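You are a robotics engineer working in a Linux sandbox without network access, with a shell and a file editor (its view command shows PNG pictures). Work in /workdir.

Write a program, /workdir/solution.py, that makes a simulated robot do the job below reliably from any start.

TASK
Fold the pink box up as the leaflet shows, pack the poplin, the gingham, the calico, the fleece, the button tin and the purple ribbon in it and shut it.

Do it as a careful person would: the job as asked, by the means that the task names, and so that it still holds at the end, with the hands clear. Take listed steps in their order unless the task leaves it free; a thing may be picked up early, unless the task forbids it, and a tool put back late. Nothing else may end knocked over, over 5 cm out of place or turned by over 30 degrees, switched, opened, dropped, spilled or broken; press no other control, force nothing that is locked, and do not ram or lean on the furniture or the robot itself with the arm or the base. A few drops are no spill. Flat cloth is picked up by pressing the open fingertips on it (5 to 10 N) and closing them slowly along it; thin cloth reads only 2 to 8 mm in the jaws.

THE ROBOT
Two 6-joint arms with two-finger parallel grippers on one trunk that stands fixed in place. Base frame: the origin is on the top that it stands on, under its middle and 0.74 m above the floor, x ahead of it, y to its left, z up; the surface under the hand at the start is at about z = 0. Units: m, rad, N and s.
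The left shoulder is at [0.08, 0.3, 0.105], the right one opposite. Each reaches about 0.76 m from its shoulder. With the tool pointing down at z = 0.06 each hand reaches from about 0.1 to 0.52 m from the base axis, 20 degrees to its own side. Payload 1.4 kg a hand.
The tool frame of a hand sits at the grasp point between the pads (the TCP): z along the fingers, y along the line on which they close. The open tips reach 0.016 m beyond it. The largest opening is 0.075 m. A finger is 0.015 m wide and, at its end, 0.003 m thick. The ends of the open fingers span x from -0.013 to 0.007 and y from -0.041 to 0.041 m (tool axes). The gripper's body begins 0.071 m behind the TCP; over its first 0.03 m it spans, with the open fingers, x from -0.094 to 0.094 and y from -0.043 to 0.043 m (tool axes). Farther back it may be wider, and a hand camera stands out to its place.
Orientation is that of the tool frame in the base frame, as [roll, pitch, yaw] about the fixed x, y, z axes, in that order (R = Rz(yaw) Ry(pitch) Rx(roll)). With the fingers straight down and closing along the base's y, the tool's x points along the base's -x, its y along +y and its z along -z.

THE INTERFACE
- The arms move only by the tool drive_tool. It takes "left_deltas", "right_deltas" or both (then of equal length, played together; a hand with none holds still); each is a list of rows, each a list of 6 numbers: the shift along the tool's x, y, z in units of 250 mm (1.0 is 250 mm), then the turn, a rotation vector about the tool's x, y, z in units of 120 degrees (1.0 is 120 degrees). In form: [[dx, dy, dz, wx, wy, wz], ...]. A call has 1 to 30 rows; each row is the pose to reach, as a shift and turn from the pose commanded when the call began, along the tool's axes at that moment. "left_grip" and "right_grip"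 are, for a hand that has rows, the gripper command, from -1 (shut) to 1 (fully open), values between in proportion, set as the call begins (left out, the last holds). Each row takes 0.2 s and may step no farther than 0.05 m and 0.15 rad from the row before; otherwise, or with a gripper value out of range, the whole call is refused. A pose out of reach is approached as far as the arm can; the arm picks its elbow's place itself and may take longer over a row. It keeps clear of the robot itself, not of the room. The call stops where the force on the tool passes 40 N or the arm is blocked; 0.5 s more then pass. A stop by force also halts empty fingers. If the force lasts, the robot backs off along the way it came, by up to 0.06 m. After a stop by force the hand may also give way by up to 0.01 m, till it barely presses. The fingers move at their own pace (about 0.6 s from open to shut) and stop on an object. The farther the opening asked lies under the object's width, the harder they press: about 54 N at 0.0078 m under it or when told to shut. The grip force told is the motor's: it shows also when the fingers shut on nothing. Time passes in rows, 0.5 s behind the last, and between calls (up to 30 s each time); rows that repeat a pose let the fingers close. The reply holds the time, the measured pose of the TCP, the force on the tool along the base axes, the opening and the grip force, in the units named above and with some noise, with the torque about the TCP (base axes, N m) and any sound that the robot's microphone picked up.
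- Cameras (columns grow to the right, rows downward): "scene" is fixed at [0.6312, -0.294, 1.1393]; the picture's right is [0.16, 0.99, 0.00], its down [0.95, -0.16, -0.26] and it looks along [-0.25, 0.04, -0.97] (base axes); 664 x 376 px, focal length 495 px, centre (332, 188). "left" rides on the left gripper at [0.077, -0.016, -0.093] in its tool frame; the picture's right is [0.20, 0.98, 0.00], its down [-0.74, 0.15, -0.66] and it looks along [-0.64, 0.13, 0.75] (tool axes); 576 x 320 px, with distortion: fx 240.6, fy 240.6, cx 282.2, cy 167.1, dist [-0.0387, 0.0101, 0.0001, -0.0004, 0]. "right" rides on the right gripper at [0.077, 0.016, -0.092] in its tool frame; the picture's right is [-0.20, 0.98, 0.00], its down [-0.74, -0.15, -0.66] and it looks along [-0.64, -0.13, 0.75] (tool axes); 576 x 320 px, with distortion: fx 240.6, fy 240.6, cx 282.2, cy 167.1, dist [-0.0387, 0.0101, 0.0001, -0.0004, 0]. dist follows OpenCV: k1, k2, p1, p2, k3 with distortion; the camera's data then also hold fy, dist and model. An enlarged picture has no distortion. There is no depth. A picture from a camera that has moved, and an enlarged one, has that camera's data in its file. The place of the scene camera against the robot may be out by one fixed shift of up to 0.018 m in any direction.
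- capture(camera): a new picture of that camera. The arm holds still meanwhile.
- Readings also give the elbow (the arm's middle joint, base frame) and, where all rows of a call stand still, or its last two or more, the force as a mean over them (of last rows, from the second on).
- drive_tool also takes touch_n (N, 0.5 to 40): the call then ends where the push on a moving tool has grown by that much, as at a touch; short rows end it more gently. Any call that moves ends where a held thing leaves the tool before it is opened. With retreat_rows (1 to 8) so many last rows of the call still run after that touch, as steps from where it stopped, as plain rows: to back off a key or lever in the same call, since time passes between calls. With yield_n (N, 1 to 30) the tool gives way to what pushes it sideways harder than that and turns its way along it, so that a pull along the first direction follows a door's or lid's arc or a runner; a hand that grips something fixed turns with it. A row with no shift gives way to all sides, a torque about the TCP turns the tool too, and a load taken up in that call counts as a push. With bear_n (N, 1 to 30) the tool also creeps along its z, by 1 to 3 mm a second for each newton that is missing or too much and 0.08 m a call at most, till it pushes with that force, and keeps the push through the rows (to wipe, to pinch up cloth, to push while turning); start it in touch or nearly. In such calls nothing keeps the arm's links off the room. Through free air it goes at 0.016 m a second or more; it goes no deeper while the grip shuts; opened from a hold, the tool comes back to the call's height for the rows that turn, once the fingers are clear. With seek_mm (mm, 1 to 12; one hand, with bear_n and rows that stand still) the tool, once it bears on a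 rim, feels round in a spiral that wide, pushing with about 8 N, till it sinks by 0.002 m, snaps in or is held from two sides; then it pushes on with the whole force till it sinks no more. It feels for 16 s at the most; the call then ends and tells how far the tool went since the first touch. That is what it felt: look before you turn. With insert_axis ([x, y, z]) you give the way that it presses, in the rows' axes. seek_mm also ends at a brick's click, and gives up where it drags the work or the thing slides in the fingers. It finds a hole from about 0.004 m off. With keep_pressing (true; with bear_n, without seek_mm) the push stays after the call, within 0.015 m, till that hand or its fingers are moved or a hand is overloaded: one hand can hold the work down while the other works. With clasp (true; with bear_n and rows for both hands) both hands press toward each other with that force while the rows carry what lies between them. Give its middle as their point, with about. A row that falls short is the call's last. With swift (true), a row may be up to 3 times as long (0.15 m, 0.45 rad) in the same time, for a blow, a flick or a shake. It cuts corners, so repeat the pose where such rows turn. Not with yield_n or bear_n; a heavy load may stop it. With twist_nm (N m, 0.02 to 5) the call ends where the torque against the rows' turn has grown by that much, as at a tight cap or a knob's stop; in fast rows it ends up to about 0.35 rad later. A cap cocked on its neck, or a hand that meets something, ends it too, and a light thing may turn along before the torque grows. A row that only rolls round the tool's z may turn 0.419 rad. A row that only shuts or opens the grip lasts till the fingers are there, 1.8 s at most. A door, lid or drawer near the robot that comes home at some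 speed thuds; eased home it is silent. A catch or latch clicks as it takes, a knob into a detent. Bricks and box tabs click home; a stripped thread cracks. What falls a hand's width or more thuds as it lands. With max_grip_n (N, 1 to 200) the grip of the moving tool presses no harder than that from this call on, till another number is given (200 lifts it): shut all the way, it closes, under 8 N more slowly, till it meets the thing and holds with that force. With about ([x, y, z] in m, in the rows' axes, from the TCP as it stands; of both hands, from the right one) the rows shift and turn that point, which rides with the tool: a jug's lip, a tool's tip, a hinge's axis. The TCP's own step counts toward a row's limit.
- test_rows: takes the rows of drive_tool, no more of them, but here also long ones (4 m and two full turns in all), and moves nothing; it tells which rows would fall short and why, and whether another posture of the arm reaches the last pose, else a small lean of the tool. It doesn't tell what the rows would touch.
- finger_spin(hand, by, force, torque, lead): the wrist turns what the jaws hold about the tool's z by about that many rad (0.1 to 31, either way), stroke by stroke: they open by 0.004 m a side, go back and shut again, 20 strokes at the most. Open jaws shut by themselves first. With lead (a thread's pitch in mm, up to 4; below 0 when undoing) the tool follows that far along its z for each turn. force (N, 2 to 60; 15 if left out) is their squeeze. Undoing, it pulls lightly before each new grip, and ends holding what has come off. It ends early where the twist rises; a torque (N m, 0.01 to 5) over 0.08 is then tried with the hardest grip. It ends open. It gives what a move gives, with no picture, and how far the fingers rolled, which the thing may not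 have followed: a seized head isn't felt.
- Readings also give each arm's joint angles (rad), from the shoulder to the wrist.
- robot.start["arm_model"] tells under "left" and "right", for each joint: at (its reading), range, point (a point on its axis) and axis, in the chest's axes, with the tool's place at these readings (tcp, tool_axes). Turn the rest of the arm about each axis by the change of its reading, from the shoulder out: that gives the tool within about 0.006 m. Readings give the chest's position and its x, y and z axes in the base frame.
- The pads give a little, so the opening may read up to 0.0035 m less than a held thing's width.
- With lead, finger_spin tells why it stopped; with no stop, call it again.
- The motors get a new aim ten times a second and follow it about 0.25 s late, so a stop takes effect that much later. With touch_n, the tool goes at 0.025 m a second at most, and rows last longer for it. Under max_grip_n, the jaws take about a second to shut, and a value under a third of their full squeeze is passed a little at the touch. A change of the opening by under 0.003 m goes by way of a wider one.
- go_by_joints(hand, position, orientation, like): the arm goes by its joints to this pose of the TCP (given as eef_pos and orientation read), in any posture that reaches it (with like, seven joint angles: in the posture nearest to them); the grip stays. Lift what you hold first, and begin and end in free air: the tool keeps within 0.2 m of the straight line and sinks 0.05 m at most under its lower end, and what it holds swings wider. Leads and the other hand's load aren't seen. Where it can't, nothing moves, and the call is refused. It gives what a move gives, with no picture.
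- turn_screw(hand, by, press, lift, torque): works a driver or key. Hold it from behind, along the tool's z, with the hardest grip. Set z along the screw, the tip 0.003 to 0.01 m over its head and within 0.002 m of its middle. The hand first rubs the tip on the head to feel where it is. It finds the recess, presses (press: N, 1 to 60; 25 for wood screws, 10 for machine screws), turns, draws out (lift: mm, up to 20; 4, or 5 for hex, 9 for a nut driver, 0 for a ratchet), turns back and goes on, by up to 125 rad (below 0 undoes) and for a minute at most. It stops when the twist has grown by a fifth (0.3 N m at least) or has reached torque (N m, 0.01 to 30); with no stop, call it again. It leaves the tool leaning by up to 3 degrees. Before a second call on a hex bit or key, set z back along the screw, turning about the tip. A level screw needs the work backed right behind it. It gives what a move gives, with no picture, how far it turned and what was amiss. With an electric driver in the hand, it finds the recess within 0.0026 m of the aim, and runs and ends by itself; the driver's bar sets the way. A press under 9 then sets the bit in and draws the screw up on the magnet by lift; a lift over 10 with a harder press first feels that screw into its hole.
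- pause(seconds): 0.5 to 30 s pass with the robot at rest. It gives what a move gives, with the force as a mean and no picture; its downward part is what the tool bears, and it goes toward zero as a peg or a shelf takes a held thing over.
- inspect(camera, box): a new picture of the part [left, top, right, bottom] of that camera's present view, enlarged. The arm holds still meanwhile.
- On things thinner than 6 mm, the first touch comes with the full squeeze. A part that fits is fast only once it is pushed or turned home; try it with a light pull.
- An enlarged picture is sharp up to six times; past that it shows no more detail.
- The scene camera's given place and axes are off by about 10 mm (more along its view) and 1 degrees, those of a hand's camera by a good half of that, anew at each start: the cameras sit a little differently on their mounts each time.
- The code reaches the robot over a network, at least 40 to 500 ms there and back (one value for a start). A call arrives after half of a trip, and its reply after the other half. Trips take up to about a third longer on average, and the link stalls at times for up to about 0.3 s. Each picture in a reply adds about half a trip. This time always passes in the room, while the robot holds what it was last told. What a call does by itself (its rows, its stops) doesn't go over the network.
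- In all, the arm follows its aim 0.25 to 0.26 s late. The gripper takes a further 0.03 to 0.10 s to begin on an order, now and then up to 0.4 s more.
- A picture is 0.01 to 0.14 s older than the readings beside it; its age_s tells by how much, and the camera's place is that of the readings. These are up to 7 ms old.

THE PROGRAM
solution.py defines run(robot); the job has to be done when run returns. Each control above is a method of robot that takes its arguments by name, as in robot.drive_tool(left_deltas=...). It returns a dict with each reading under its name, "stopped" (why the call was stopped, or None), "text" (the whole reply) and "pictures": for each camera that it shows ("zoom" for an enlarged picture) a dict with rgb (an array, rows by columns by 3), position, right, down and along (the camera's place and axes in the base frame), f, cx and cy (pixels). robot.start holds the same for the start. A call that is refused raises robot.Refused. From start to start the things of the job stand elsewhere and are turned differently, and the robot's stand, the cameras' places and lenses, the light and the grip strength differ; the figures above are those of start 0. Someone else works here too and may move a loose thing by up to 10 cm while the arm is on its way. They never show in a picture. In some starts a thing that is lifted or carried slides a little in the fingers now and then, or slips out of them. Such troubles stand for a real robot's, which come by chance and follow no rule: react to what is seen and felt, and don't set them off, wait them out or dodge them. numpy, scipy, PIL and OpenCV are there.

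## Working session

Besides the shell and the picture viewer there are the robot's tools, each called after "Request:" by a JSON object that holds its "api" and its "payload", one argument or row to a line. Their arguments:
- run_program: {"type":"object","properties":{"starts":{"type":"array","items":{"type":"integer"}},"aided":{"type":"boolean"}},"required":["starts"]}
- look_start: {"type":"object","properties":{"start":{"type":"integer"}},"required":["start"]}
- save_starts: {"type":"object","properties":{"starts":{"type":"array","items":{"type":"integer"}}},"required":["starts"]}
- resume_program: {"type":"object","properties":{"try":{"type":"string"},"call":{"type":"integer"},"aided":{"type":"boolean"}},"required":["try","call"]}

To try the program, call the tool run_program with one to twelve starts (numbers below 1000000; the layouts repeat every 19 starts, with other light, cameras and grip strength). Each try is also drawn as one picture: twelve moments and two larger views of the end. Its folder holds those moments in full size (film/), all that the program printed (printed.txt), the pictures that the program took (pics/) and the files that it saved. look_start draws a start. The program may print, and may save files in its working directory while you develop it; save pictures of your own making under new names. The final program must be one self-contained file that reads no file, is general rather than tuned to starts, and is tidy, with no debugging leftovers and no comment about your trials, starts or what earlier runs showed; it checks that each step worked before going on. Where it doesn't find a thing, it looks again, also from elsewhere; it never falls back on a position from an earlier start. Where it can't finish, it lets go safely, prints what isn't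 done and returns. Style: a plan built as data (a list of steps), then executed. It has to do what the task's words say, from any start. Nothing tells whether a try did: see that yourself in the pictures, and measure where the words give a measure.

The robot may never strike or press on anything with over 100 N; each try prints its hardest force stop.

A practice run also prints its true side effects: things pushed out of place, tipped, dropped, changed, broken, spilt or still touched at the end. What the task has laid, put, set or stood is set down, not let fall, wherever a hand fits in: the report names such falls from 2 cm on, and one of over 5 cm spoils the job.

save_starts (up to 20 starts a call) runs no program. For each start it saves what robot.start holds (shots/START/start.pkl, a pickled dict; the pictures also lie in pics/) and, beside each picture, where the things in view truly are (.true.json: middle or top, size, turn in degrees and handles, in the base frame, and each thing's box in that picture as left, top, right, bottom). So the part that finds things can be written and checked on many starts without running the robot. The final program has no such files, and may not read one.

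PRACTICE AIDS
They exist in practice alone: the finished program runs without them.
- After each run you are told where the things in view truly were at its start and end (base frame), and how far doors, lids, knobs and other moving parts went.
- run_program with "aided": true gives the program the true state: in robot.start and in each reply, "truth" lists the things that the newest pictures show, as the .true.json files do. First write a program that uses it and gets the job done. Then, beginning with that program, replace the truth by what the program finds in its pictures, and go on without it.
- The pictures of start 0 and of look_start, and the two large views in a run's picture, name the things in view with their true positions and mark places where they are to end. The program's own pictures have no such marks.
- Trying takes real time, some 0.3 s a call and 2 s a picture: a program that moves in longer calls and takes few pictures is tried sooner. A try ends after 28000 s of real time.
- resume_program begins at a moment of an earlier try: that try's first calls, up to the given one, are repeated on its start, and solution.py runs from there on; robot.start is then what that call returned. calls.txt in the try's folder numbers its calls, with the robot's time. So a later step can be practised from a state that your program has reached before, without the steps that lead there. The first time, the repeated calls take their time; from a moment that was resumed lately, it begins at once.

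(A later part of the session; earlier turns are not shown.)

```bash
cd /workdir && cat src/e_calibrate.py src/f_job.py dev/harness.py dev/dry.py dev/mk.sh dev/lg.sh
```

```text
# ---------------------------------------------------------------- finding the blank, calibrating the arms

MAP_CORNER, MAP_SIZE, MAP_CELL = vec(-0.25, -0.95), np.array([300, 400]), 4 * MM
FINGER_APEX = mm((6.4, 39.3, 15.5), (6.4, -39.3, 15.5))


def find_blank(scene):
    """The flat blank's pose in the scene camera's picture, and the share of it that shows."""
    evidence = scene.from_above(1.0 * scene.pink - 2.0 * scene.green, MAP_CORNER, MAP_SIZE, MAP_CELL)
    half, middle = 62, mm(0, 60, 0)
    best = (-np.inf, None)
    for yaw in range(0, 360, 2):
        shape = np.zeros((2 * half + 1,) * 2, np.float32)
        for panel in PANELS.values():
            corners = ((panel.outline - middle) @ rot(Z * yaw).T)[:, :2] / MAP_CELL + half
            cv2.fillPoly(shape, [np.int32(16 * corners)], 1, shift=4)
        _, score, _, cell = cv2.minMaxLoc(cv2.matchTemplate(evidence, shape / shape.sum(), cv2.TM_CCORR))
        if score > best[0]:
            best = (score, flat(*(MAP_CORNER + (vec(*cell) + half) * MAP_CELL), yaw) @ pose(-middle))
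    return best[1], best[0]


def calibration_poses(arm, T, count):
    """Safe and very different postures from which the hand's camera sees most of the flat blank."""
    rim = apply(T, np.vstack([panel.outline for panel in PANELS.values()]))
    postures = []
    for x, y, z, yaw, roll, lean in itertools.product(
            (0.27, 0.35, 0.43), rim[:, 1].mean() + vec(-0.16, -0.08, 0, 0.08, 0.16, 0.24), (0.09, 0.14),
            range(-175, 126, 25), (-40, -20, 0, 20, 40), (-40, -20, 0, 25)):
        P = pose((x, y, z), rot(Z * yaw) @ rot(-Y * lean) @ rot(X * roll) @ DOWN)
        local = apply(inv(P @ arm.mount), rim)
        u, v = (local[:, :2] / np.maximum(local[:, 2:], 1e-3)).T
        hull = apply(P, HAND_HULL)
        shown = np.mean((abs(u) < 1.1) & (v > -0.65) & (v < 0.3))
        if shown > 0.35 and (hull.min(0) > (0.19, -0.65, 0.055)).all() and arm.slack(P) > 0.08:
            postures.append((-shown, *arm.joints(P)))
    if len(postures) < count:
        raise Failed("the blank cannot be looked at from enough sides")
    postures = np.array(sorted(postures))[:8 * count, 1:]
    chosen = [postures[norm(postures - postures.mean(0)).argmax()]]
    while len(chosen) < count:
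        chosen.append(postures[norm(postures[:, None] - chosen).min(1).argmax()])
    tour = [arm.joints(arm.goal)]
    while chosen:
        tour.append(chosen.pop(norm(chosen - tour[-1]).argmin()))
    return [arm.true_pose(q) for q in tour[1:]]


def roughly_placed(pictures, T):
    """The blank's pose, shifted to where one hand's pictures agree with it best."""
    for size in (20, 7):
        T = max((pose(size * mm(a, b, 0)) @ T for a in range(-2, 3) for b in range(-2, 3)),
                key=lambda P: Box(P).agreement(pictures))
    return T


def camera_over_blank(picture, T):
    """The camera's pose in the flat blank's frame, and a matrix that weighs errors of that pose."""
    blank = Box(np.eye(4))
    guess = inv(T) @ picture.camera

    def agreement(camera):
        picture.camera = camera
        return blank.agreement([picture])

    for size in (3, 1):
        guess = max((guess @ pose(R=rot(size * vec(a, b, 0))) for a in range(-2, 3) for b in range(-2, 3)), key=agreement)
    picture.camera = guess
    for reach in (20, 14, 10, 6, 4, 4):
        found = blank.outline_matches(picture, reach)
        if len(found.points) < 70:
            return None
        local = apply(inv(picture.camera), found.points)
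        fit = least_squares(lambda x: (apply(inv(pose(x[:3] * MM, rot(x[3:]))), local) * found.planes).sum(1),
                            np.zeros(6), loss="cauchy", f_scale=reach / 5)
        picture.camera = picture.camera @ pose(fit.x[:3] * MM, rot(fit.x[3:]))
    if np.mean(abs(fit.fun) < 0.7) < 0.8:
        return None
    spread = 0.25 * np.linalg.inv(fit.jac.T @ fit.jac + 1e-6 * np.eye(6)) + np.diag([0.4 ** 2] * 3 + [0.12 ** 2] * 3)
    return picture.camera, np.linalg.cholesky(np.linalg.inv(spread)).T


def scene_camera(picture, T):
    """The scene camera's pose, corrected so that it sees the flat blank where the hands found it."""
    blank = Box(find_blank(picture)[0]).fitted([picture], {}, 5)[0]
    given = picture.camera = T @ inv(blank.T) @ picture.camera
    found = Box(T).outline_matches(picture, 4)
    moved = lambda x: pose(x[:3] * MM) @ turned(T[:3, 3], x[3:]) @ given
    misfit = lambda x: np.r_[(apply(inv(moved(x)), found.points) * found.planes).sum(1), x / vec(10, 10, 30, 1, 1, 1)]
    return moved(least_squares(misfit, np.zeros(6), loss="cauchy", f_scale=0.5).x)


def finger_apexes(pictures, mount):
    """The pixels of the two open fingertips, which stand still in all pictures of a hand's camera."""
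    light = np.exp(np.percentile([picture.light for picture in pictures], 70, axis=0))
    local = apply(inv(mount), FINGER_APEX)
    apexes = []
    for u, v in np.int32(pictures[0].centre + pictures[0].f * local[:, :2] / local[:, 2:]):
        patch = cv2.resize(light[v - 40:v + 50, u - 45:u + 45], None, fx=4, fy=4, interpolation=cv2.INTER_CUBIC)
        labels = cv2.connectedComponents(np.uint8(patch < (np.percentile(patch, 3) + np.median(patch)) / 2))[1]
        rows, columns = np.nonzero(labels == np.bincount(labels[labels > 0]).argmax())
        apexes.append(vec(u - 45, v - 40) + vec(columns[rows < rows.min() + 12].mean(), rows.min()) / 4 - 0.375)
    return np.array(apexes)


def fit_arm(arm, pictures, T):
    """Fit the arm's base, joint offsets and camera mount to its pictures of the flat blank, lying at T."""
    apexes = finger_apexes(pictures, arm.mount)
    rough = roughly_placed(pictures, T)
    sights = [(picture.joints + arm.sag(picture.joints), camera_over_blank(picture, rough)) for picture in pictures]
    sights = [(q, inv(T @ found[0]), found[1]) for q, found in sights if found]
    if len(sights) < 0.6 * len(pictures):
        raise Failed(f"the {arm.side} camera does not find the blank")
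    spread = vec(30, 30, 8, 0.5, 1.5, 3, 0.01, 0.7, 0.7, 3, 3, 3, 8, 8, 8, 0.5, 0.5, 0.5)

    def unpack(x):
        return (pose(x[:3] * MM) @ turned(T[:3, 3], x[3:6]), x[6:12] * DEG,
                pose(x[12:15] * MM) @ arm.mount @ pose(R=rot(x[15:])))

    def misfit(x):
        base, offset, mount = unpack(x)
        errors = [(weight, seen @ base @ arm.chain(q + offset)[2] @ mount) for q, seen, weight in sights]
        local = apply(inv(mount), FINGER_APEX)
        tips = pictures[0].centre + pictures[0].f * local[:, :2] / local[:, 2:] - apexes
        return np.concatenate([weight @ np.r_[E[:3, 3] / MM, rotvec(E[:3, :3])] for weight, E in errors]
                              + [tips.ravel() / 0.6, x / spread])

    fit = least_squares(misfit, np.zeros(18), x_scale=spread)
    fit = least_squares(misfit, fit.x, x_scale=spread, loss="cauchy", f_scale=2.5)
    if np.mean(abs(fit.fun) < 3) < 0.85:
        raise Failed(f"the {arm.side} camera's pictures of the blank disagree")
    arm.base, arm.offset, arm.mount = unpack(fit.x)
    arm.goal = arm.true_pose(arm.solve(arm.command))
    for picture in pictures:
        picture.camera = arm.true_pose(picture.joints) @ arm.mount
    return fit


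# ---------------------------------------------------------------- the job

class Job:
    def __init__(self, robot):
        self.body = Body(robot)
        self.left, self.right = self.body.arms
        self.home = {arm.side: arm.joints(arm.goal) for arm in self.body.arms}
        self.box = None

    def park(self, arm):
        q = self.home[arm.side] + vec(-0.9 if arm is self.right else 0, 0, 0, 0, 0, 0)
        self.body.travel(arm, arm.true_pose(q), above=90)

    def calibrate(self):
        body = self.body
        T, share = find_blank(body.picture())
        for arm, count in ((self.right, 12), (self.left, 9)):
            pictures = []
            for P in calibration_poses(arm, T, count):
                body.travel(arm, P, above=50, gap=OPEN)
                pictures.append(body.picture(arm))
            if arm is self.right:
                T = roughly_placed(pictures, T)
            fit = fit_arm(arm, pictures, T)
            log(arm.side, (len(fit.fun) - 22) // 6, fit.x, np.sqrt(np.mean(fit.fun ** 2)), fit.fun[-22:-18])
            self.park(arm)
        body.scene_camera = scene_camera(body.picture(), T)
        self.box = Box(T)

    # ---- looking

    def look(self, arm, doubt=None, moved=10):
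        picture = self.body.picture(arm)
        self.box = self.box.fitted([picture], doubt or {}, moved)
        return picture

    # ---- poses on the box

    def on_panel(self, box, name, along, depth, lean, flip, lift=0):
        """The hand with a panel between its pads, the tips depth mm from the crease and along mm along it."""
        panel = PANELS[name]
        R = axes_along(-panel.way, flip * panel.axis) @ rot(-Y * lean)
        point = panel.crease + (along * panel.axis + depth * panel.way) * MM
        return pose(Z * lift * MM) @ box.frames()[name] @ tip_at(point, R)

    @staticmethod
    def choose(arm, options, way, enough=0.15):
        """The first option whose way the arm follows with ease, or else the one that suits it best."""
        rated = []
        for option in options:
            rated.append((min(arm.slack(T) for T in way(option)), option))
            if rated[-1][0] > enough:
                break
        slack, option = max(rated, key=lambda entry: entry[0])
        if slack < 0.01:
            raise Failed(f"the work is out of the {arm.side} arm's reach")
        return option

    def pin(self, point, force=6):
        """Hold the box down with the left hand's fingertips on a point of it."""
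        arm, point = self.left, apply(self.box.T, point)
        out = unit((point - arm.foot) * vec(1, 1, 0))
        at = lambda lean, z: tip_at(point + Z * z * MM, axes_along(out * np.tan(lean * DEG) - Z, -out))
        way = lambda lean: [at(lean, 60), at(lean, 15)] + [arm.pressing(at(lean, 0), -Z * f) for f in (0, force / 2, force)]
        way = way(self.choose(arm, range(10, 46, 2), way))
        self.body.travel(arm, way[0], gap=0)
        self.body.move(arm, way[1:], step=20, rest=1)
        self.unpin_way = way[::-1]

    def unpin(self):
        self.body.move(self.left, self.unpin_way, step=25)
        self.park(self.left)


import builtins, pickle, glob, os, traceback
np.set_printoptions(precision=2,suppress=True,linewidth=220)
def log(*a):
    with open('log.txt','a') as f: builtins.print(*[round(float(x),2) if isinstance(x,(float,np.floating)) else x for x in a],file=f)
AB={'left side':'LS','right side':'RS','left front ear':'LFE','right front ear':'RFE','front wall':'FW','wall top':'WT','inner wall':'IW','left back ear':'LBE','right back ear':'RBE','back wall':'BW','lid':'LID','left wing':'LW','right wing':'RW','flap':'FL'}
TN={'left wing':'left lid wing','right wing':'right lid wing','flap':'lid flap'}
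class Spy:
    n=0; truth={}; fresh=set(); job=None; k=0
    def __init__(s,robot): s.r=robot; s.start=robot.start; s.Refused=robot.Refused
    def __getattr__(s,k):
        def f(**kw):
            r=getattr(s.r,k)(**kw); Spy.n+=1
            if k=='drive_tool': Spy.fresh=set()
            if r.get('truth'): Spy.truth={**Spy.truth,**{t['name']:t for t in r['truth']}}; Spy.fresh|={t['name'] for t in r['truth']}
            if r.get('stopped'): log('STOP',Spy.n,r['stopped'][:150])
            for l in r['text'].split('\n'):
                if 'out of reach' in l or 'sound' in l or 'click' in l or 'thud' in l: log('NOTE',Spy.n,l[:200])
            return r
        return f
def tang(n):
    k='pink box '+TN.get(n,n); return Spy.truth[k]['now'] if k in Spy.fresh else None
def tr():
    t=Spy.truth.get('pink box'); s='T[%s %s %s]'%(t['centre'],t['yaw'],t['tilt']) if t and 'pink box' in Spy.fresh else ''
    return s+''.join(' %s%.0f'%(a,tang(n)) for n,a in AB.items() if tang(n) is not None and abs(tang(n))>1.5)
def est(b):
    return 'E[%s %.1f %s]'%(b.T[:3,3]*1e3,yaw_of(b.T),getattr(b,'support',''))+''.join(' %s%.0f'%(a,b.angles[n])+('~%.0f'%b.doubt[n] if getattr(b,'doubt',{}).get(n,0)>1.5 else '') for n,a in AB.items() if abs(b.angles[n])>1.5)
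def show(arm,tag='',T=None):
    B=Spy.job.box.T; T=arm.goal if T is None else T
    log(tag,arm.side[0],'tip',np.round(apply(inv(B)@arm.now,TIP)*1e3,1),'err',np.round(B[:3,:3].T@(apply(arm.now,TIP)-apply(T,TIP))*1e3,1),np.round(B[:3,:3].T@rotvec(arm.now[:3,:3]@T[:3,:3].T),1),'F',np.round(B[:3,:3].T@arm.force,1),'M',np.round(B[:3,:3].T@arm.torque,2),'gap %.1f'%arm.gap,tr())
def draw(box,pic,tag=''):
    im=np.ascontiguousarray(np.clip(pic.rgb,0,255).astype(np.uint8)[...,::-1]); fr=box.frames()
    for n,p in PANELS.items():
        c=in_front(pic.camera,apply(fr[n],p.outline))
        if len(c)>2: cv2.polylines(im,[np.int32(16*pic.project(c)[0])],True,(255,0,0),1,cv2.LINE_AA,4)
    return im
_fitted=Box.fitted
def _fit(self,pictures,doubt,moved=10,**k):
    b=_fitted(self,pictures,doubt,moved,**k); log(' fit',Spy.n,est(b),'|',tr())
    for i,p in enumerate(pictures): cv2.imwrite('fit_%04d_%d.png'%(Spy.n,i),draw(b,p))
    pickle.dump(dict(T=self.T,angles=self.angles,doubt=doubt,moved=moved,k=k,pics=[dict(rgb=np.clip(p.rgb+.5,0,255).astype(np.uint8),f=p.f,cx=p.centre[0]+.5,cy=p.centre[1]+.5,position=p.camera[:3,3],right=p.camera[:3,0],down=p.camera[:3,1],along=p.camera[:3,2]) for p in pictures],truth={n:tang(n) for n in AB},out=(b.T,b.angles)),open('fit_%04d.pkl'%Spy.n,'wb'))
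    return b
Box.fitted=_fit
_slack=Arm.slack
def why(arm,Ts): log('# why',[(round(float(arm.slack(T)),2),int(np.argmin(np.minimum(arm.joints(T)-JOINT_LOW,JOINT_HIGH-arm.joints(T))))+1) for T in Ts])
def checkpoint(job,i,name):
    robot=job.body.robot; r=robot.pause(seconds=0.5); job.body.robot=None
    pickle.dump((i,Spy.n,Spy.truth,flatten(job)),open('state_%s_%s.pkl'%(r['clock'],r['right_eef_pos'][0]),'wb')); job.body.robot=robot
    log('== done',i,name,'call',Spy.n,'t',r['clock'])
def flatten(job):
    d={k:v for k,v in job.__dict__.items() if k not in('body','left','right','box')}
    return d,job.left.__dict__,job.right.__dict__,job.box.__dict__,{k:v for k,v in job.body.__dict__.items() if k not in('left','right','arms','robot')}
def restore(robot):
    fs=sorted(glob.glob('/workdir/runs/*/state_*.pkl'),key=lambda f:(abs(float(f.split('state_')[1].split('_')[0])-robot.start['clock'])+100*abs(float(f[:-4].split('_')[-1])-robot.start['right_eef_pos'][0]),-os.path.getmtime(f)))
    i,Spy.n,Spy.truth,(d,l,r,b,bd)=pickle.load(open(fs[0],'rb')); log('resumed',fs[0][14:],robot.start['clock'])
    def mk(c,d): o=c.__new__(c); o.__dict__.update(d); return o
    job=mk(Job,d); job.left,job.right,job.box,job.body=mk(Arm,l),mk(Arm,r),mk(Box,b),mk(Body,bd)
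    job.body.robot=robot; job.body.left,job.body.right=job.body.arms=job.left,job.right
    return job,i+1
def run(robot):
    robot=Spy(robot)
    job,first=restore(robot) if robot.start.get('clock',0)>1 else (Job(robot),0)
    Spy.job=job
    try:
        for i,step in enumerate(PLAN):
            if i>=(globals().get('FIRST') or first if first else 0):
                execute(job,step) if 'execute' in globals() else step[0](job,*step[1:])
                checkpoint(job,i,getattr(step[0],'__name__',step[0]))
    except Exception: log('Trace',' < '.join('%s:%s'%(f.name,f.line[:70]) for f in traceback.extract_tb(__import__('sys').exc_info()[2])[:0:-1]),'\n',traceback.format_exc().splitlines()[-1])
# kinematic dry run: dry.py RUN CALL
import sys,glob,pickle,os
src=open('/workdir/solution.py').read(); os.makedirs('/tmp/dry',exist_ok=True); os.chdir('/tmp/dry')
exec(compile(src,'/workdir/solution.py','exec'))
f=[f for f in glob.glob(f'/workdir/runs/{sys.argv[1]}*/state_*.pkl') if pickle.load(open(f,'rb'))[1]==int(sys.argv[2])][0]
i,n,_,(d,l,r,b,bd)=pickle.load(open(f,'rb')); ST=pickle.load(open('/workdir/shots/15/start.pkl','rb'))
class Mock:
    Refused=RuntimeError
    def __init__(s):
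        s.T={'left':l['command'],'right':r['command']}; s.g={'left':.075,'right':.075}; s.t=float(f.split('state_')[1].split('_')[0]); s.start=s.rep(); s.start['right_eef_pos'][0]=float(f[:-4].split('_')[-1])
    def rep(s):
        o=dict(stopped=None,text='',clock=round(s.t,1))
        for h,T in s.T.items(): o.update({h+'_eef_pos':list(T[:3,3]),h+'_orientation':Rotation.from_matrix(T[:3,:3]).as_euler('xyz'),h+'_force':[0,0,0],h+'_torque':[0,0,0],h+'_finger_gap':s.g[h]})
        return o
    def drive_tool(s,**k):
        for h in s.T:
            if h+'_deltas' in k: x=np.array(k[h+'_deltas'][-1]); s.T[h]=s.T[h]@pose(x[:3]*.25,rot(x[3:]*120)); s.t+=.2*len(k[h+'_deltas'])+.7
            if h+'_grip' in k: s.g[h]=max(.002,(k[h+'_grip']+1)*.0375)
        return s.rep()
    def pause(s,seconds): s.t+=seconds; return s.rep()
    def capture(s,camera): return dict(pictures=ST['pictures'],text='')
Box.fitted=lambda s,*a,**k:s.changed({'back wall':10} if 12<s.angles['back wall']<20 else {})
_log=log
def log(*a):
    if len(sys.argv)>3 or str(a[0]).startswith(('Trace','==','#')) or 'Error' in str(a[0]) or 'Failed' in str(a[0]): print(*a)
run(Mock())
#!/bin/bash
cd /workdir; cat src/[a-y]_*.py dev/harness.py $@ > solution.py; python3 -m py_compile solution.py
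#!/bin/bash
# log of last run + sheet: lg.sh [glob cols scale first last]
cd /workdir; d=$(ls -dt runs/* | head -1); echo $d; sed "$HIDE" $d/log.txt | cut -c1-260
[ -n "$1" ] && python3 dev/sheet.py pics/a.png ${2:-3} ${3:-0.75} $(ls $d/$1*.png | grep -v /000_ | sed -n ${4:-1},${5:-12}p)
true
```

```bash
cd /workdir && for f in x1 y1 y2 y3 y4 y5 y6; do echo "#### $f"; cat old/$f.py; done
```

```text
#### x1
def drag(j,target,F=10,step=20,k0=.5,lean=5,pt=mm(0,50,0)):
    arm=j.right; b=j.body; A=flat(*j.box.T[:2,3],yaw_of(j.box.T)); d=wrap(yaw_of(target)-yaw_of(A))
    u=unit(apply(target,pt)-apply(A,pt))
    def ps(t,z,f,k=0,e=0):
        p=apply(A,pt)*(1-t)+apply(target,pt)*t+e
        return arm.pressing(tip_at(p+Z*z*MM,rot(Z*d*(t-.5))@rot(-Y*lean)@DOWN),-Z*f+u*f*k)
    b.travel(arm,ps(0,25,0),above=25,gap=OPEN)
    b.move(arm,[ps(0,3,0),ps(0,3,F/2),ps(0,3,F)]+[ps(t,3,F,k0) for t in np.linspace(0,1,5)],step=step,rest=1); show(arm,'dragged',ps(1,3,0))
    tip=apply(arm.now,TIP)
    b.move(arm,[ps(1,3,0),ps(1,50,0)]); 
    j.box=Box(find_blank(b.picture())[0]); j.look(None,moved=5)
    log(F,step,k0,lean,'tip moved',1e3*(tip-apply(A,pt)),'blank',1e3*(apply(j.box.T,pt)-apply(A,pt)),d,wrap(yaw_of(j.box.T)-yaw_of(A)))
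def lk(j):
    j.body.travel(j.right,pose((.3,-.32,.12),rot(-Y*5)@DOWN)); j.look(j.right,moved=5)
def hold(j,name,angle,along,depth,lean,dz=0,flip=1):
    p=PANELS[name]; F=j.box.changed({name:angle}).frames()[name]
    R=axes_along(-p.way,flip*p.axis)@rot(-Y*lean)
    return pose(Z*dz*MM)@F@tip_at(p.crease+(along*p.axis+depth*p.way)*MM,R)
def side(j,name):
    arm=j.right; b=j.body; s=PANELS[name].axis[1]
    ps=lambda a,d,dz=0: hold(j,name,a,-40*s,d,35,dz,s)
    log([round(arm.slack(ps(a,12)),2) for a in (40,60,90,120,145)],arm.slack(ps(40,55)))
    b.travel(arm,ps(40,28,30),above=20)
    b.move(arm,[ps(40,28),ps(40,6)],step=15,rest=1); show(arm,'in'); b.picture(arm)
    b.move(arm,[ps(40,12,1)],gap=0,rest=4); show(arm,'shut'); b.picture(arm)
    a0=40
    for a in (40,60,90,110,130,145):
        b.move(arm,[ps(x,12,1) for x in np.linspace(a0,a,6)],rest=2); show(arm,a)
        b.grip(arm,OPEN); b.picture(arm); log('  open',tr())
        if a<145: b.grip(arm,0)
        a0=a
    b.move(arm,[ps(130,20),ps(110,70)]); log(tr())
    b.robot.pause(seconds=30); b.picture(); log('  30s',tr())
PLAN=[(Job.calibrate,),(drag,flat(.45,-.32,90),16),(drag,flat(.35,-.32,90),10),(drag,flat(.45,-.32,90),10,7),(drag,flat(.45,-.42,90),10),(drag,flat(.43,-.36,130),10),(drag,flat(.45,-.32,90),10,20,.5,25),(drag,flat(.527,-.32,90),12,10,.6,25),(drag,flat(.53,-.32,90),12,10,.6),(lk,),(side,'left side')]
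#### y1
def seen(j,arm,tag=''): j.body.picture(arm); log(tag,tr())
def adopt(j):
    for n in AB:
        if tang(n) is not None: j.box.angles[n]=tang(n)
def zoom(j,pt=mm(0,0,20),w=70):
    p=j.body.picture(); u,v=p.project(apply(j.box.T,pt))[0]
    if hasattr(j.body.robot.r,'inspect'): j.body.robot.inspect(camera='scene',box=[int(max(0,u-w)),int(max(0,v-w*.56)),int(min(663,u+w)),int(min(375,v+w*.56))])
def view(j,moved=10,at=None):
    b=j.body; c=j.box.T[:3,3]
    b.travel(j.right,at if at is not None else b.within_reach(j.right,pose((max(.25,c[0]-.1),c[1],.125),rot(-Y*5)@DOWN)),gap=OPEN)
    s=b.picture(); adopt(j); p=b.picture(j.right); adopt(j)
    j.box=j.box.fitted([s,p],{n:3 for n,a in j.box.angles.items() if abs(a)>3},moved)
def side(j,name,then):
    arm=j.right; b=j.body; s=PANELS[name].axis[1]; A=j.box.T; W=flat(.41,-.33,90)
    def ps(lean,T,a,d,lift=0): return j.on_panel(Box(T,{**j.box.angles,name:a}),name,-40*s,d,lean,s,lift)
    ways=lambda l:([ps(l,A,40,28,30),ps(l,A,40,28),ps(l,A,40,3)],[ps(l,A,40,15,1)],[ps(l,A,50,15,8),ps(l,W,70,15,8)]+[ps(l,W,a,16,1) for a in range(80,145,9)],[ps(l,W,a,16,2) for a in (130,115,100)]+[ps(l,W,90,16,8),ps(l,then,90,16,8),ps(l,then,82,16,1)],[ps(l,then,82,50)])
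    l=j.choose(arm,range(10,40,2),lambda l:sum(ways(l),[])); w=ways(l); log('# lean',l)
    b.travel(arm,w[0][0],above=20,gap=OPEN); b.move(arm,w[0],step=15,rest=1)
    b.move(arm,w[1],gap=0,rest=4); show(arm,'shut')
    b.move(arm,w[2],step=25,rest=1); show(arm,'over'); b.robot.pause(seconds=15)
    b.move(arm,w[3],step=25,rest=1); b.grip(arm,20); b.move(arm,w[4])
    j.box=Box(then,{**j.box.angles,name:78}); view(j)
def ears(j,end,pin,top=150):
    arm=j.right; b=j.body
    b.travel(arm,b.within_reach(arm,pose((.48,-.42,.1),DOWN)),gap=0)
    j.pin(pin); show(j.left,'pin')
    for sd in ('left','right'):
        name=f'{sd} {end} ear'; P=PANELS[name]
        F=lambda a:j.box.changed({name:a}).frames()[name]
        pt=lambda a,off=8.5:apply(F(a),P.crease+P.way*.028-Z*off*MM)
        w=F(top)[:3,:3]@P.way; yaw=wrap(np.arctan2(w[1],w[0])/DEG,180)
        way=lambda l:[tip_at(p,rot(-Y*l)@rot(Z*yaw)@DOWN) for p in [pt(0,22)+Z*.04,pt(0,22)]+[pt(a) for a in np.linspace(0,top,12)]+[pt(top-30),pt(top-50),pt(top-60)+Z*.04]]
        l=j.choose(arm,range(0,40,3),way); way=way(l); log('# lean',l,yaw)
        b.travel(arm,way[0]); b.move(arm,way[1:-3],step=12,rest=3); show(arm,'pushed'); seen(j,arm)
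        b.move(arm,way[-3:],step=15); seen(j,arm,'free'); j.box.angles[name]=75
    j.unpin(); view(j)
PLAN=[None]*10+[(side,'left side',flat(.541,-.33,90)),(side,'right side',flat(.41,-.33,90)),(ears,'front',mm(90,170,3))]
#### y2
def carry(j,name,along,stops,depth=16):
    arm=j.right; b=j.body; A=j.box.T; a0=j.box.angles[name]
    path=[A]
    for S in stops: path+=[between(path[-1],S,t) for t in np.linspace(0,1,5)[1:]]
    def ways(o):
        l,f=o; ps=lambda T,d,lift=0,a=a0: j.on_panel(Box(T,{**j.box.angles,name:a}),name,along,d,l,f,lift)
        return [ps(A,60),ps(A,depth)],[ps(T,depth,5) for T in path]+[ps(path[-1],depth)],[ps(path[-1],60)]
    o=j.choose(arm,[(l,f) for l in (0,10,-10,20,-20) for f in (1,-1)],lambda o:sum(ways(o),[])); w=ways(o); log('# carry',o)
    b.travel(arm,w[0][0],gap=30); b.move(arm,w[0],step=20); b.grip(arm,0); show(arm,'shut')
    b.move(arm,w[1],step=25,turn=6,rest=1); b.grip(arm,30); b.move(arm,w[2])
    j.box=Box(path[-1],j.box.angles); view(j)
def probe(j,arm,Ts,tag=''):
    if not hasattr(j.body.robot.r,'test_rows'): return
    ds=[inv(arm.command)@arm.chain(arm.joints(T))[2] for T in Ts]
    r=j.body.robot.test_rows(**{arm.side+'_deltas':[np.r_[T[:3,3]/.25,rotvec(T[:3,:3])/120].tolist() for T in ds]})
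    log('probe',tag,r['text'][:600],list(r))
def pin2(j,point,force=6,spin=90):
    arm,point=j.left,apply(j.box.T,point); out=unit((point-arm.foot)*vec(1,1,0))
    at=lambda lean,z: tip_at(point+Z*z*MM,axes_along(out*np.tan(lean*DEG)-Z,-out)@rot(Z*spin))
    way=lambda lean:[at(lean,50),at(lean,15)]+[arm.pressing(at(lean,0),-Z*f) for f in (0,force/2,force)]
    l=j.choose(arm,range(34,56,2),way); way=way(l); log('# pin lean',l)
    j.body.travel(arm,way[0],gap=0); j.body.move(arm,way[1:],step=20,rest=1); j.unpin_way=way[::-1]
def ears(j,end,pin,top=155,F=2):
    arm=j.right; b=j.body
    b.travel(arm,b.within_reach(arm,pose((.35,-.45,.1),DOWN)),gap=0)
    pin2(j,pin); show(j.left,'pin')
    for sd in ('left','right'):
        name=f'{sd} {end} ear'; P=PANELS[name]
        Fr=lambda a:j.box.changed({name:a}).frames()[name]
        pt=lambda a,off=6:apply(Fr(a),P.crease+P.way*.030-Z*off*MM)
        def way(o):
            R=rot(X*o[1])@rot(Z*o[0])@DOWN
            return [tip_at(p,R) for p in (pt(0,22)+Z*.04,pt(0,22))]+[arm.pressing(tip_at(pt(a),R),Fr(a)[:3,2]*F*min(1,a/90)) for a in np.linspace(0,top,12)]+[tip_at(p,R) for p in (pt(top-30),pt(top-50),pt(top-60)+Z*.04)]
        o=j.choose(arm,[(90,10),(80,10),(70,0)],way); way=way(o); log('# opt',o)
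        probe(j,arm,way,name)
        b.travel(arm,way[0]); b.move(arm,way[1:8],step=12,rest=1); show(arm,'half',tip_at(pt(top*5/11),way[0][:3,:3])); seen(j,arm)
        b.move(arm,way[8:-3],step=12,rest=3); show(arm,'pushed',tip_at(pt(top),way[0][:3,:3])); seen(j,arm); seen(j,j.left)
        b.move(arm,way[-3:],step=15); seen(j,arm,'free'); j.box.angles[name]=75
    j.unpin(); view(j)
PLAN=[None]*12+[(carry,'right side',-40,[flat(.48,-.33,100),flat(.46,-.35,150),flat(.35,-.36,180)]),(ears,'front',mm(0,-135,3))]
#### y3
def on_ear(box,name,flip,lean,up,out=37):
    """tips `up` mm from the side's crease, flip=1: tool +x toward the ear's crease"""
    P=PANELS[name]; S=PANELS[P.parent]
    R=axes_along(-S.way-P.way*np.tan(lean*DEG),-flip*P.way)
    return box.frames()[name]@tip_at(vec(S.crease[0],P.crease[1],P.crease[2])+(S.way*up+P.way*out)*MM,R)
def ear(j,name,top=150,sa=86,hold=10,pitch=3):
    arm=j.right; b=j.body; sd=PANELS[name].parent; s0=j.box.angles[sd]; a0=j.box.angles[name]
    def ways(o):
        ps=lambda a,s,up,p=0: on_ear(Box(j.box.T@turned(PANELS[name].crease,PANELS[name].axis*p),{**j.box.angles,name:a,sd:s}),name,*o,up)
        return [ps(a0,s0,55),ps(a0,s0,15)],[ps(a,sa,15,pitch) for a in np.linspace(a0,top,13)],[ps(a,s0,15) for a in np.linspace(top,93,7)[1:]],[ps(93,s0,55)]
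    o=j.choose(arm,[(1,0),(-1,15),(-1,10),(-1,0)],lambda o:sum(ways(o),[]),.08); w=ways(o); log('# ear',o)
    b.travel(arm,w[0][0],gap=24,above=45); b.move(arm,w[0],step=20); b.grip(arm,0); show(arm,'shut')
    b.move(arm,w[1],turn=7,rest=1); show(arm,'turn'); b.robot.pause(seconds=hold)
    b.move(arm,w[2],rest=1); show(arm,'back'); b.grip(arm,24); b.move(arm,w[3])
    j.box.angles[name]=89; view(j,20)
PLAN=[None]*13+[(ear,'right front ear'),(ear,'left front ear')]
#### y4
def prebend(j,name='left front ear',top=62):
    arm=j.right; b=j.body; sd=PANELS[name].parent; s0=j.box.angles[sd]; a0=j.box.angles[name]; P=PANELS['front wall']
    ps=lambda a,s,up,p=0: on_ear(Box(j.box.T@turned(P.crease,-P.axis*p),{**j.box.angles,name:a,sd:s}),name,-1,10,up)
    b.travel(arm,ps(a0,s0,55),gap=24,above=45); b.move(arm,[ps(a0,s0,12)],step=20); b.grip(arm,0); show(arm,'shut')
    b.move(arm,[arm.pressing(ps(92,88,12,p),-Z*3*min(1,p/25)) for p in (5,25,45,top)],turn=5,rest=1); show(arm,top,ps(92,88,12,top))
    b.robot.pause(seconds=12)
    b.move(arm,[ps(90,88,12,p) for p in (40,25,10)]+[ps(a0,s0,12)],rest=1); b.grip(arm,16); b.move(arm,[ps(a0,s0,55)])
    j.box.angles['front wall']=30; view(j,20)
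def fw(j,top=97,lean=10,D=27):
    arm=j.right; b=j.body; name='front wall'; a0=j.box.angles[name]; h=max(a0+2,29)
    def ps(a,d,h=None):
        T=j.on_panel(j.box.changed({name:a}),name,0,d,lean,-1)
        return T if h is None else tip_at(apply(T,TIP),ps(h,d)[:3,:3])
    b.travel(arm,ps(a0,105,h),gap=24,above=45)
    b.move(arm,[ps(a0,50,h),ps(a0+2,D,h)],step=12,rest=1); show(arm,'in')
    b.grip(arm,0); show(arm,'shut')
    b.move(arm,[arm.pressing(ps(a,D),-Z*1.5) for a in (40,55,70,85,top)],turn=5,rest=1); show(arm,top,ps(top,D)); b.robot.pause(seconds=20)
    b.move(arm,[ps(a,D) for a in (80,65,52)],rest=1); b.grip(arm,24); b.move(arm,[ps(52,105)])
    j.box.angles[name]=50; view(j,10)
PLAN=[None]*15+[(prebend,),(fw,)]
#### y5
def wt(j,lean=10,th=68,w=78):
    arm=j.right; b=j.body; a0=j.box.angles['front wall']
    ps=lambda a,w,d=2: j.on_panel(j.box.changed({'front wall':a,'wall top':w}),'wall top',0,d,lean,-1)
    why(arm,[ps(a0,0,60),arm.pressing(ps(th,w),-Z*3)])
    b.travel(arm,ps(a0,0,60),gap=24,above=60); b.move(arm,[ps(a0,0)],step=15); b.grip(arm,0); show(arm,'shut')
    for t in (.3,.6,1): b.move(arm,[arm.pressing(ps(th,w*t),-Z*3)],turn=5,rest=1); show(arm,t,ps(th,w*t))
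    b.move(arm,[ps(a0,w/2)],turn=5,rest=1); b.grip(arm,24); b.move(arm,[ps(a0,w/2,60)])
    j.box.angles['wall top']=w/2; view(j,10)
def roll(j,lean=5):
    arm=j.right; b=j.body; a0=j.box.angles['front wall']; w0=j.box.angles['wall top']
    def ps(a,w,i,h,g,f,back=False,off=0):
        F=j.box.changed({'front wall':a,'wall top':w,'inner wall':i}).frames()['inner wall']
        R=j.on_panel(j.box.changed({'front wall':h}),'front wall',0,0,lean,-1)[:3,:3]
        tool=mm(0,-g/2-6,6) if back else mm(0,-g/2-(3 if a+w+i-h<90 else 0),16)
        return arm.pressing(tip_at(apply(F,mm(0,-154 if back else -144,0))+Z*off*MM,R,tool),-Z*f,tool)
    G=50
    b.travel(arm,ps(a0,w0,0,130,G,0,True,20),gap=G,above=90)
    for s in [(a0,w0,0,130,G,1,True,-4),(a0-2,56,3,130,G,3.5,True),(58,68,5,130,G,4.5,True),(78,66,5,130,G,4.5,True),(92,66,5,120,G,4.5),(92,76,8,110,G,5),(90,90,10,95,G,6),(90,90,25,90,G,7)]:
        b.move(arm,[ps(*s)],step=8,turn=4,gap=s[4],rest=1)
    R=j.on_panel(j.box.changed({'front wall':90}),'front wall',0,0,lean,-1)[:3,:3]
    pd=lambda y,z,g,f: arm.pressing(tip_at(apply(j.box.T,mm(0,y,z)),R,mm(0,-g/2,16)),-Z*f)
    for s in [(-40,20,40,6),(-40,10,38,6),(-40,3,38,6),(-46,3,27,3),(-52,3,20,1),(-58,3,14,1),(-63,3,9,1)]:
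        b.move(arm,[pd(*s)],step=8,gap=s[2],rest=2); show(arm,s,pd(*s[:3],0)); b.picture(arm)
    b.grip(arm,0); show(arm,'squeezed'); b.grip(arm,24); b.move(arm,[ps(90,90,90,90,8,0,False,50)])
    j.box=j.box.changed({'front wall':90,'wall top':90,'inner wall':90}); view(j)
PLAN=[None]*16+[(fw,91),(wt,),(roll,)]
#### y6
def press_side(j,name,top=154,along=0):
    arm=j.right; b=j.body; s=PANELS[name].axis[1]; a0=j.box.angles[name]
    ps=lambda l,a,d,lift=0: j.on_panel(j.box.changed({name:a}),name,along,d,l,s,lift)
    ways=lambda l:([ps(l,a0,55),ps(l,a0,19)],[arm.pressing(ps(l,a,19),-Z*1) for a in np.linspace(a0,top,8)],[ps(l,a,19) for a in np.linspace(top,92,6)[1:]],[ps(l,92,55)])
    l=j.choose(arm,range(0,20,2),lambda l:sum(ways(l),[])); w=ways(l); log('# lean',l)
    b.travel(arm,w[0][0],gap=24,above=50); b.move(arm,w[0],step=20); b.grip(arm,0)
    b.move(arm,w[1],rest=1); show(arm,'over'); b.robot.pause(seconds=15); b.move(arm,w[2],rest=1); b.grip(arm,24); b.move(arm,w[3])
    j.box.angles[name]=89; view(j)
PLAN=[None]*15+[(ear,'right front ear',150,88),(lambda j:(j.box.angles.update({'left front ear':-19}),ear(j,'left front ear',150,85)),),(carry,'left side',0,[flat(.35,-.39,183)]),(prebend,),(fw,91),(wt,10,62,84),(roll,)]
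```

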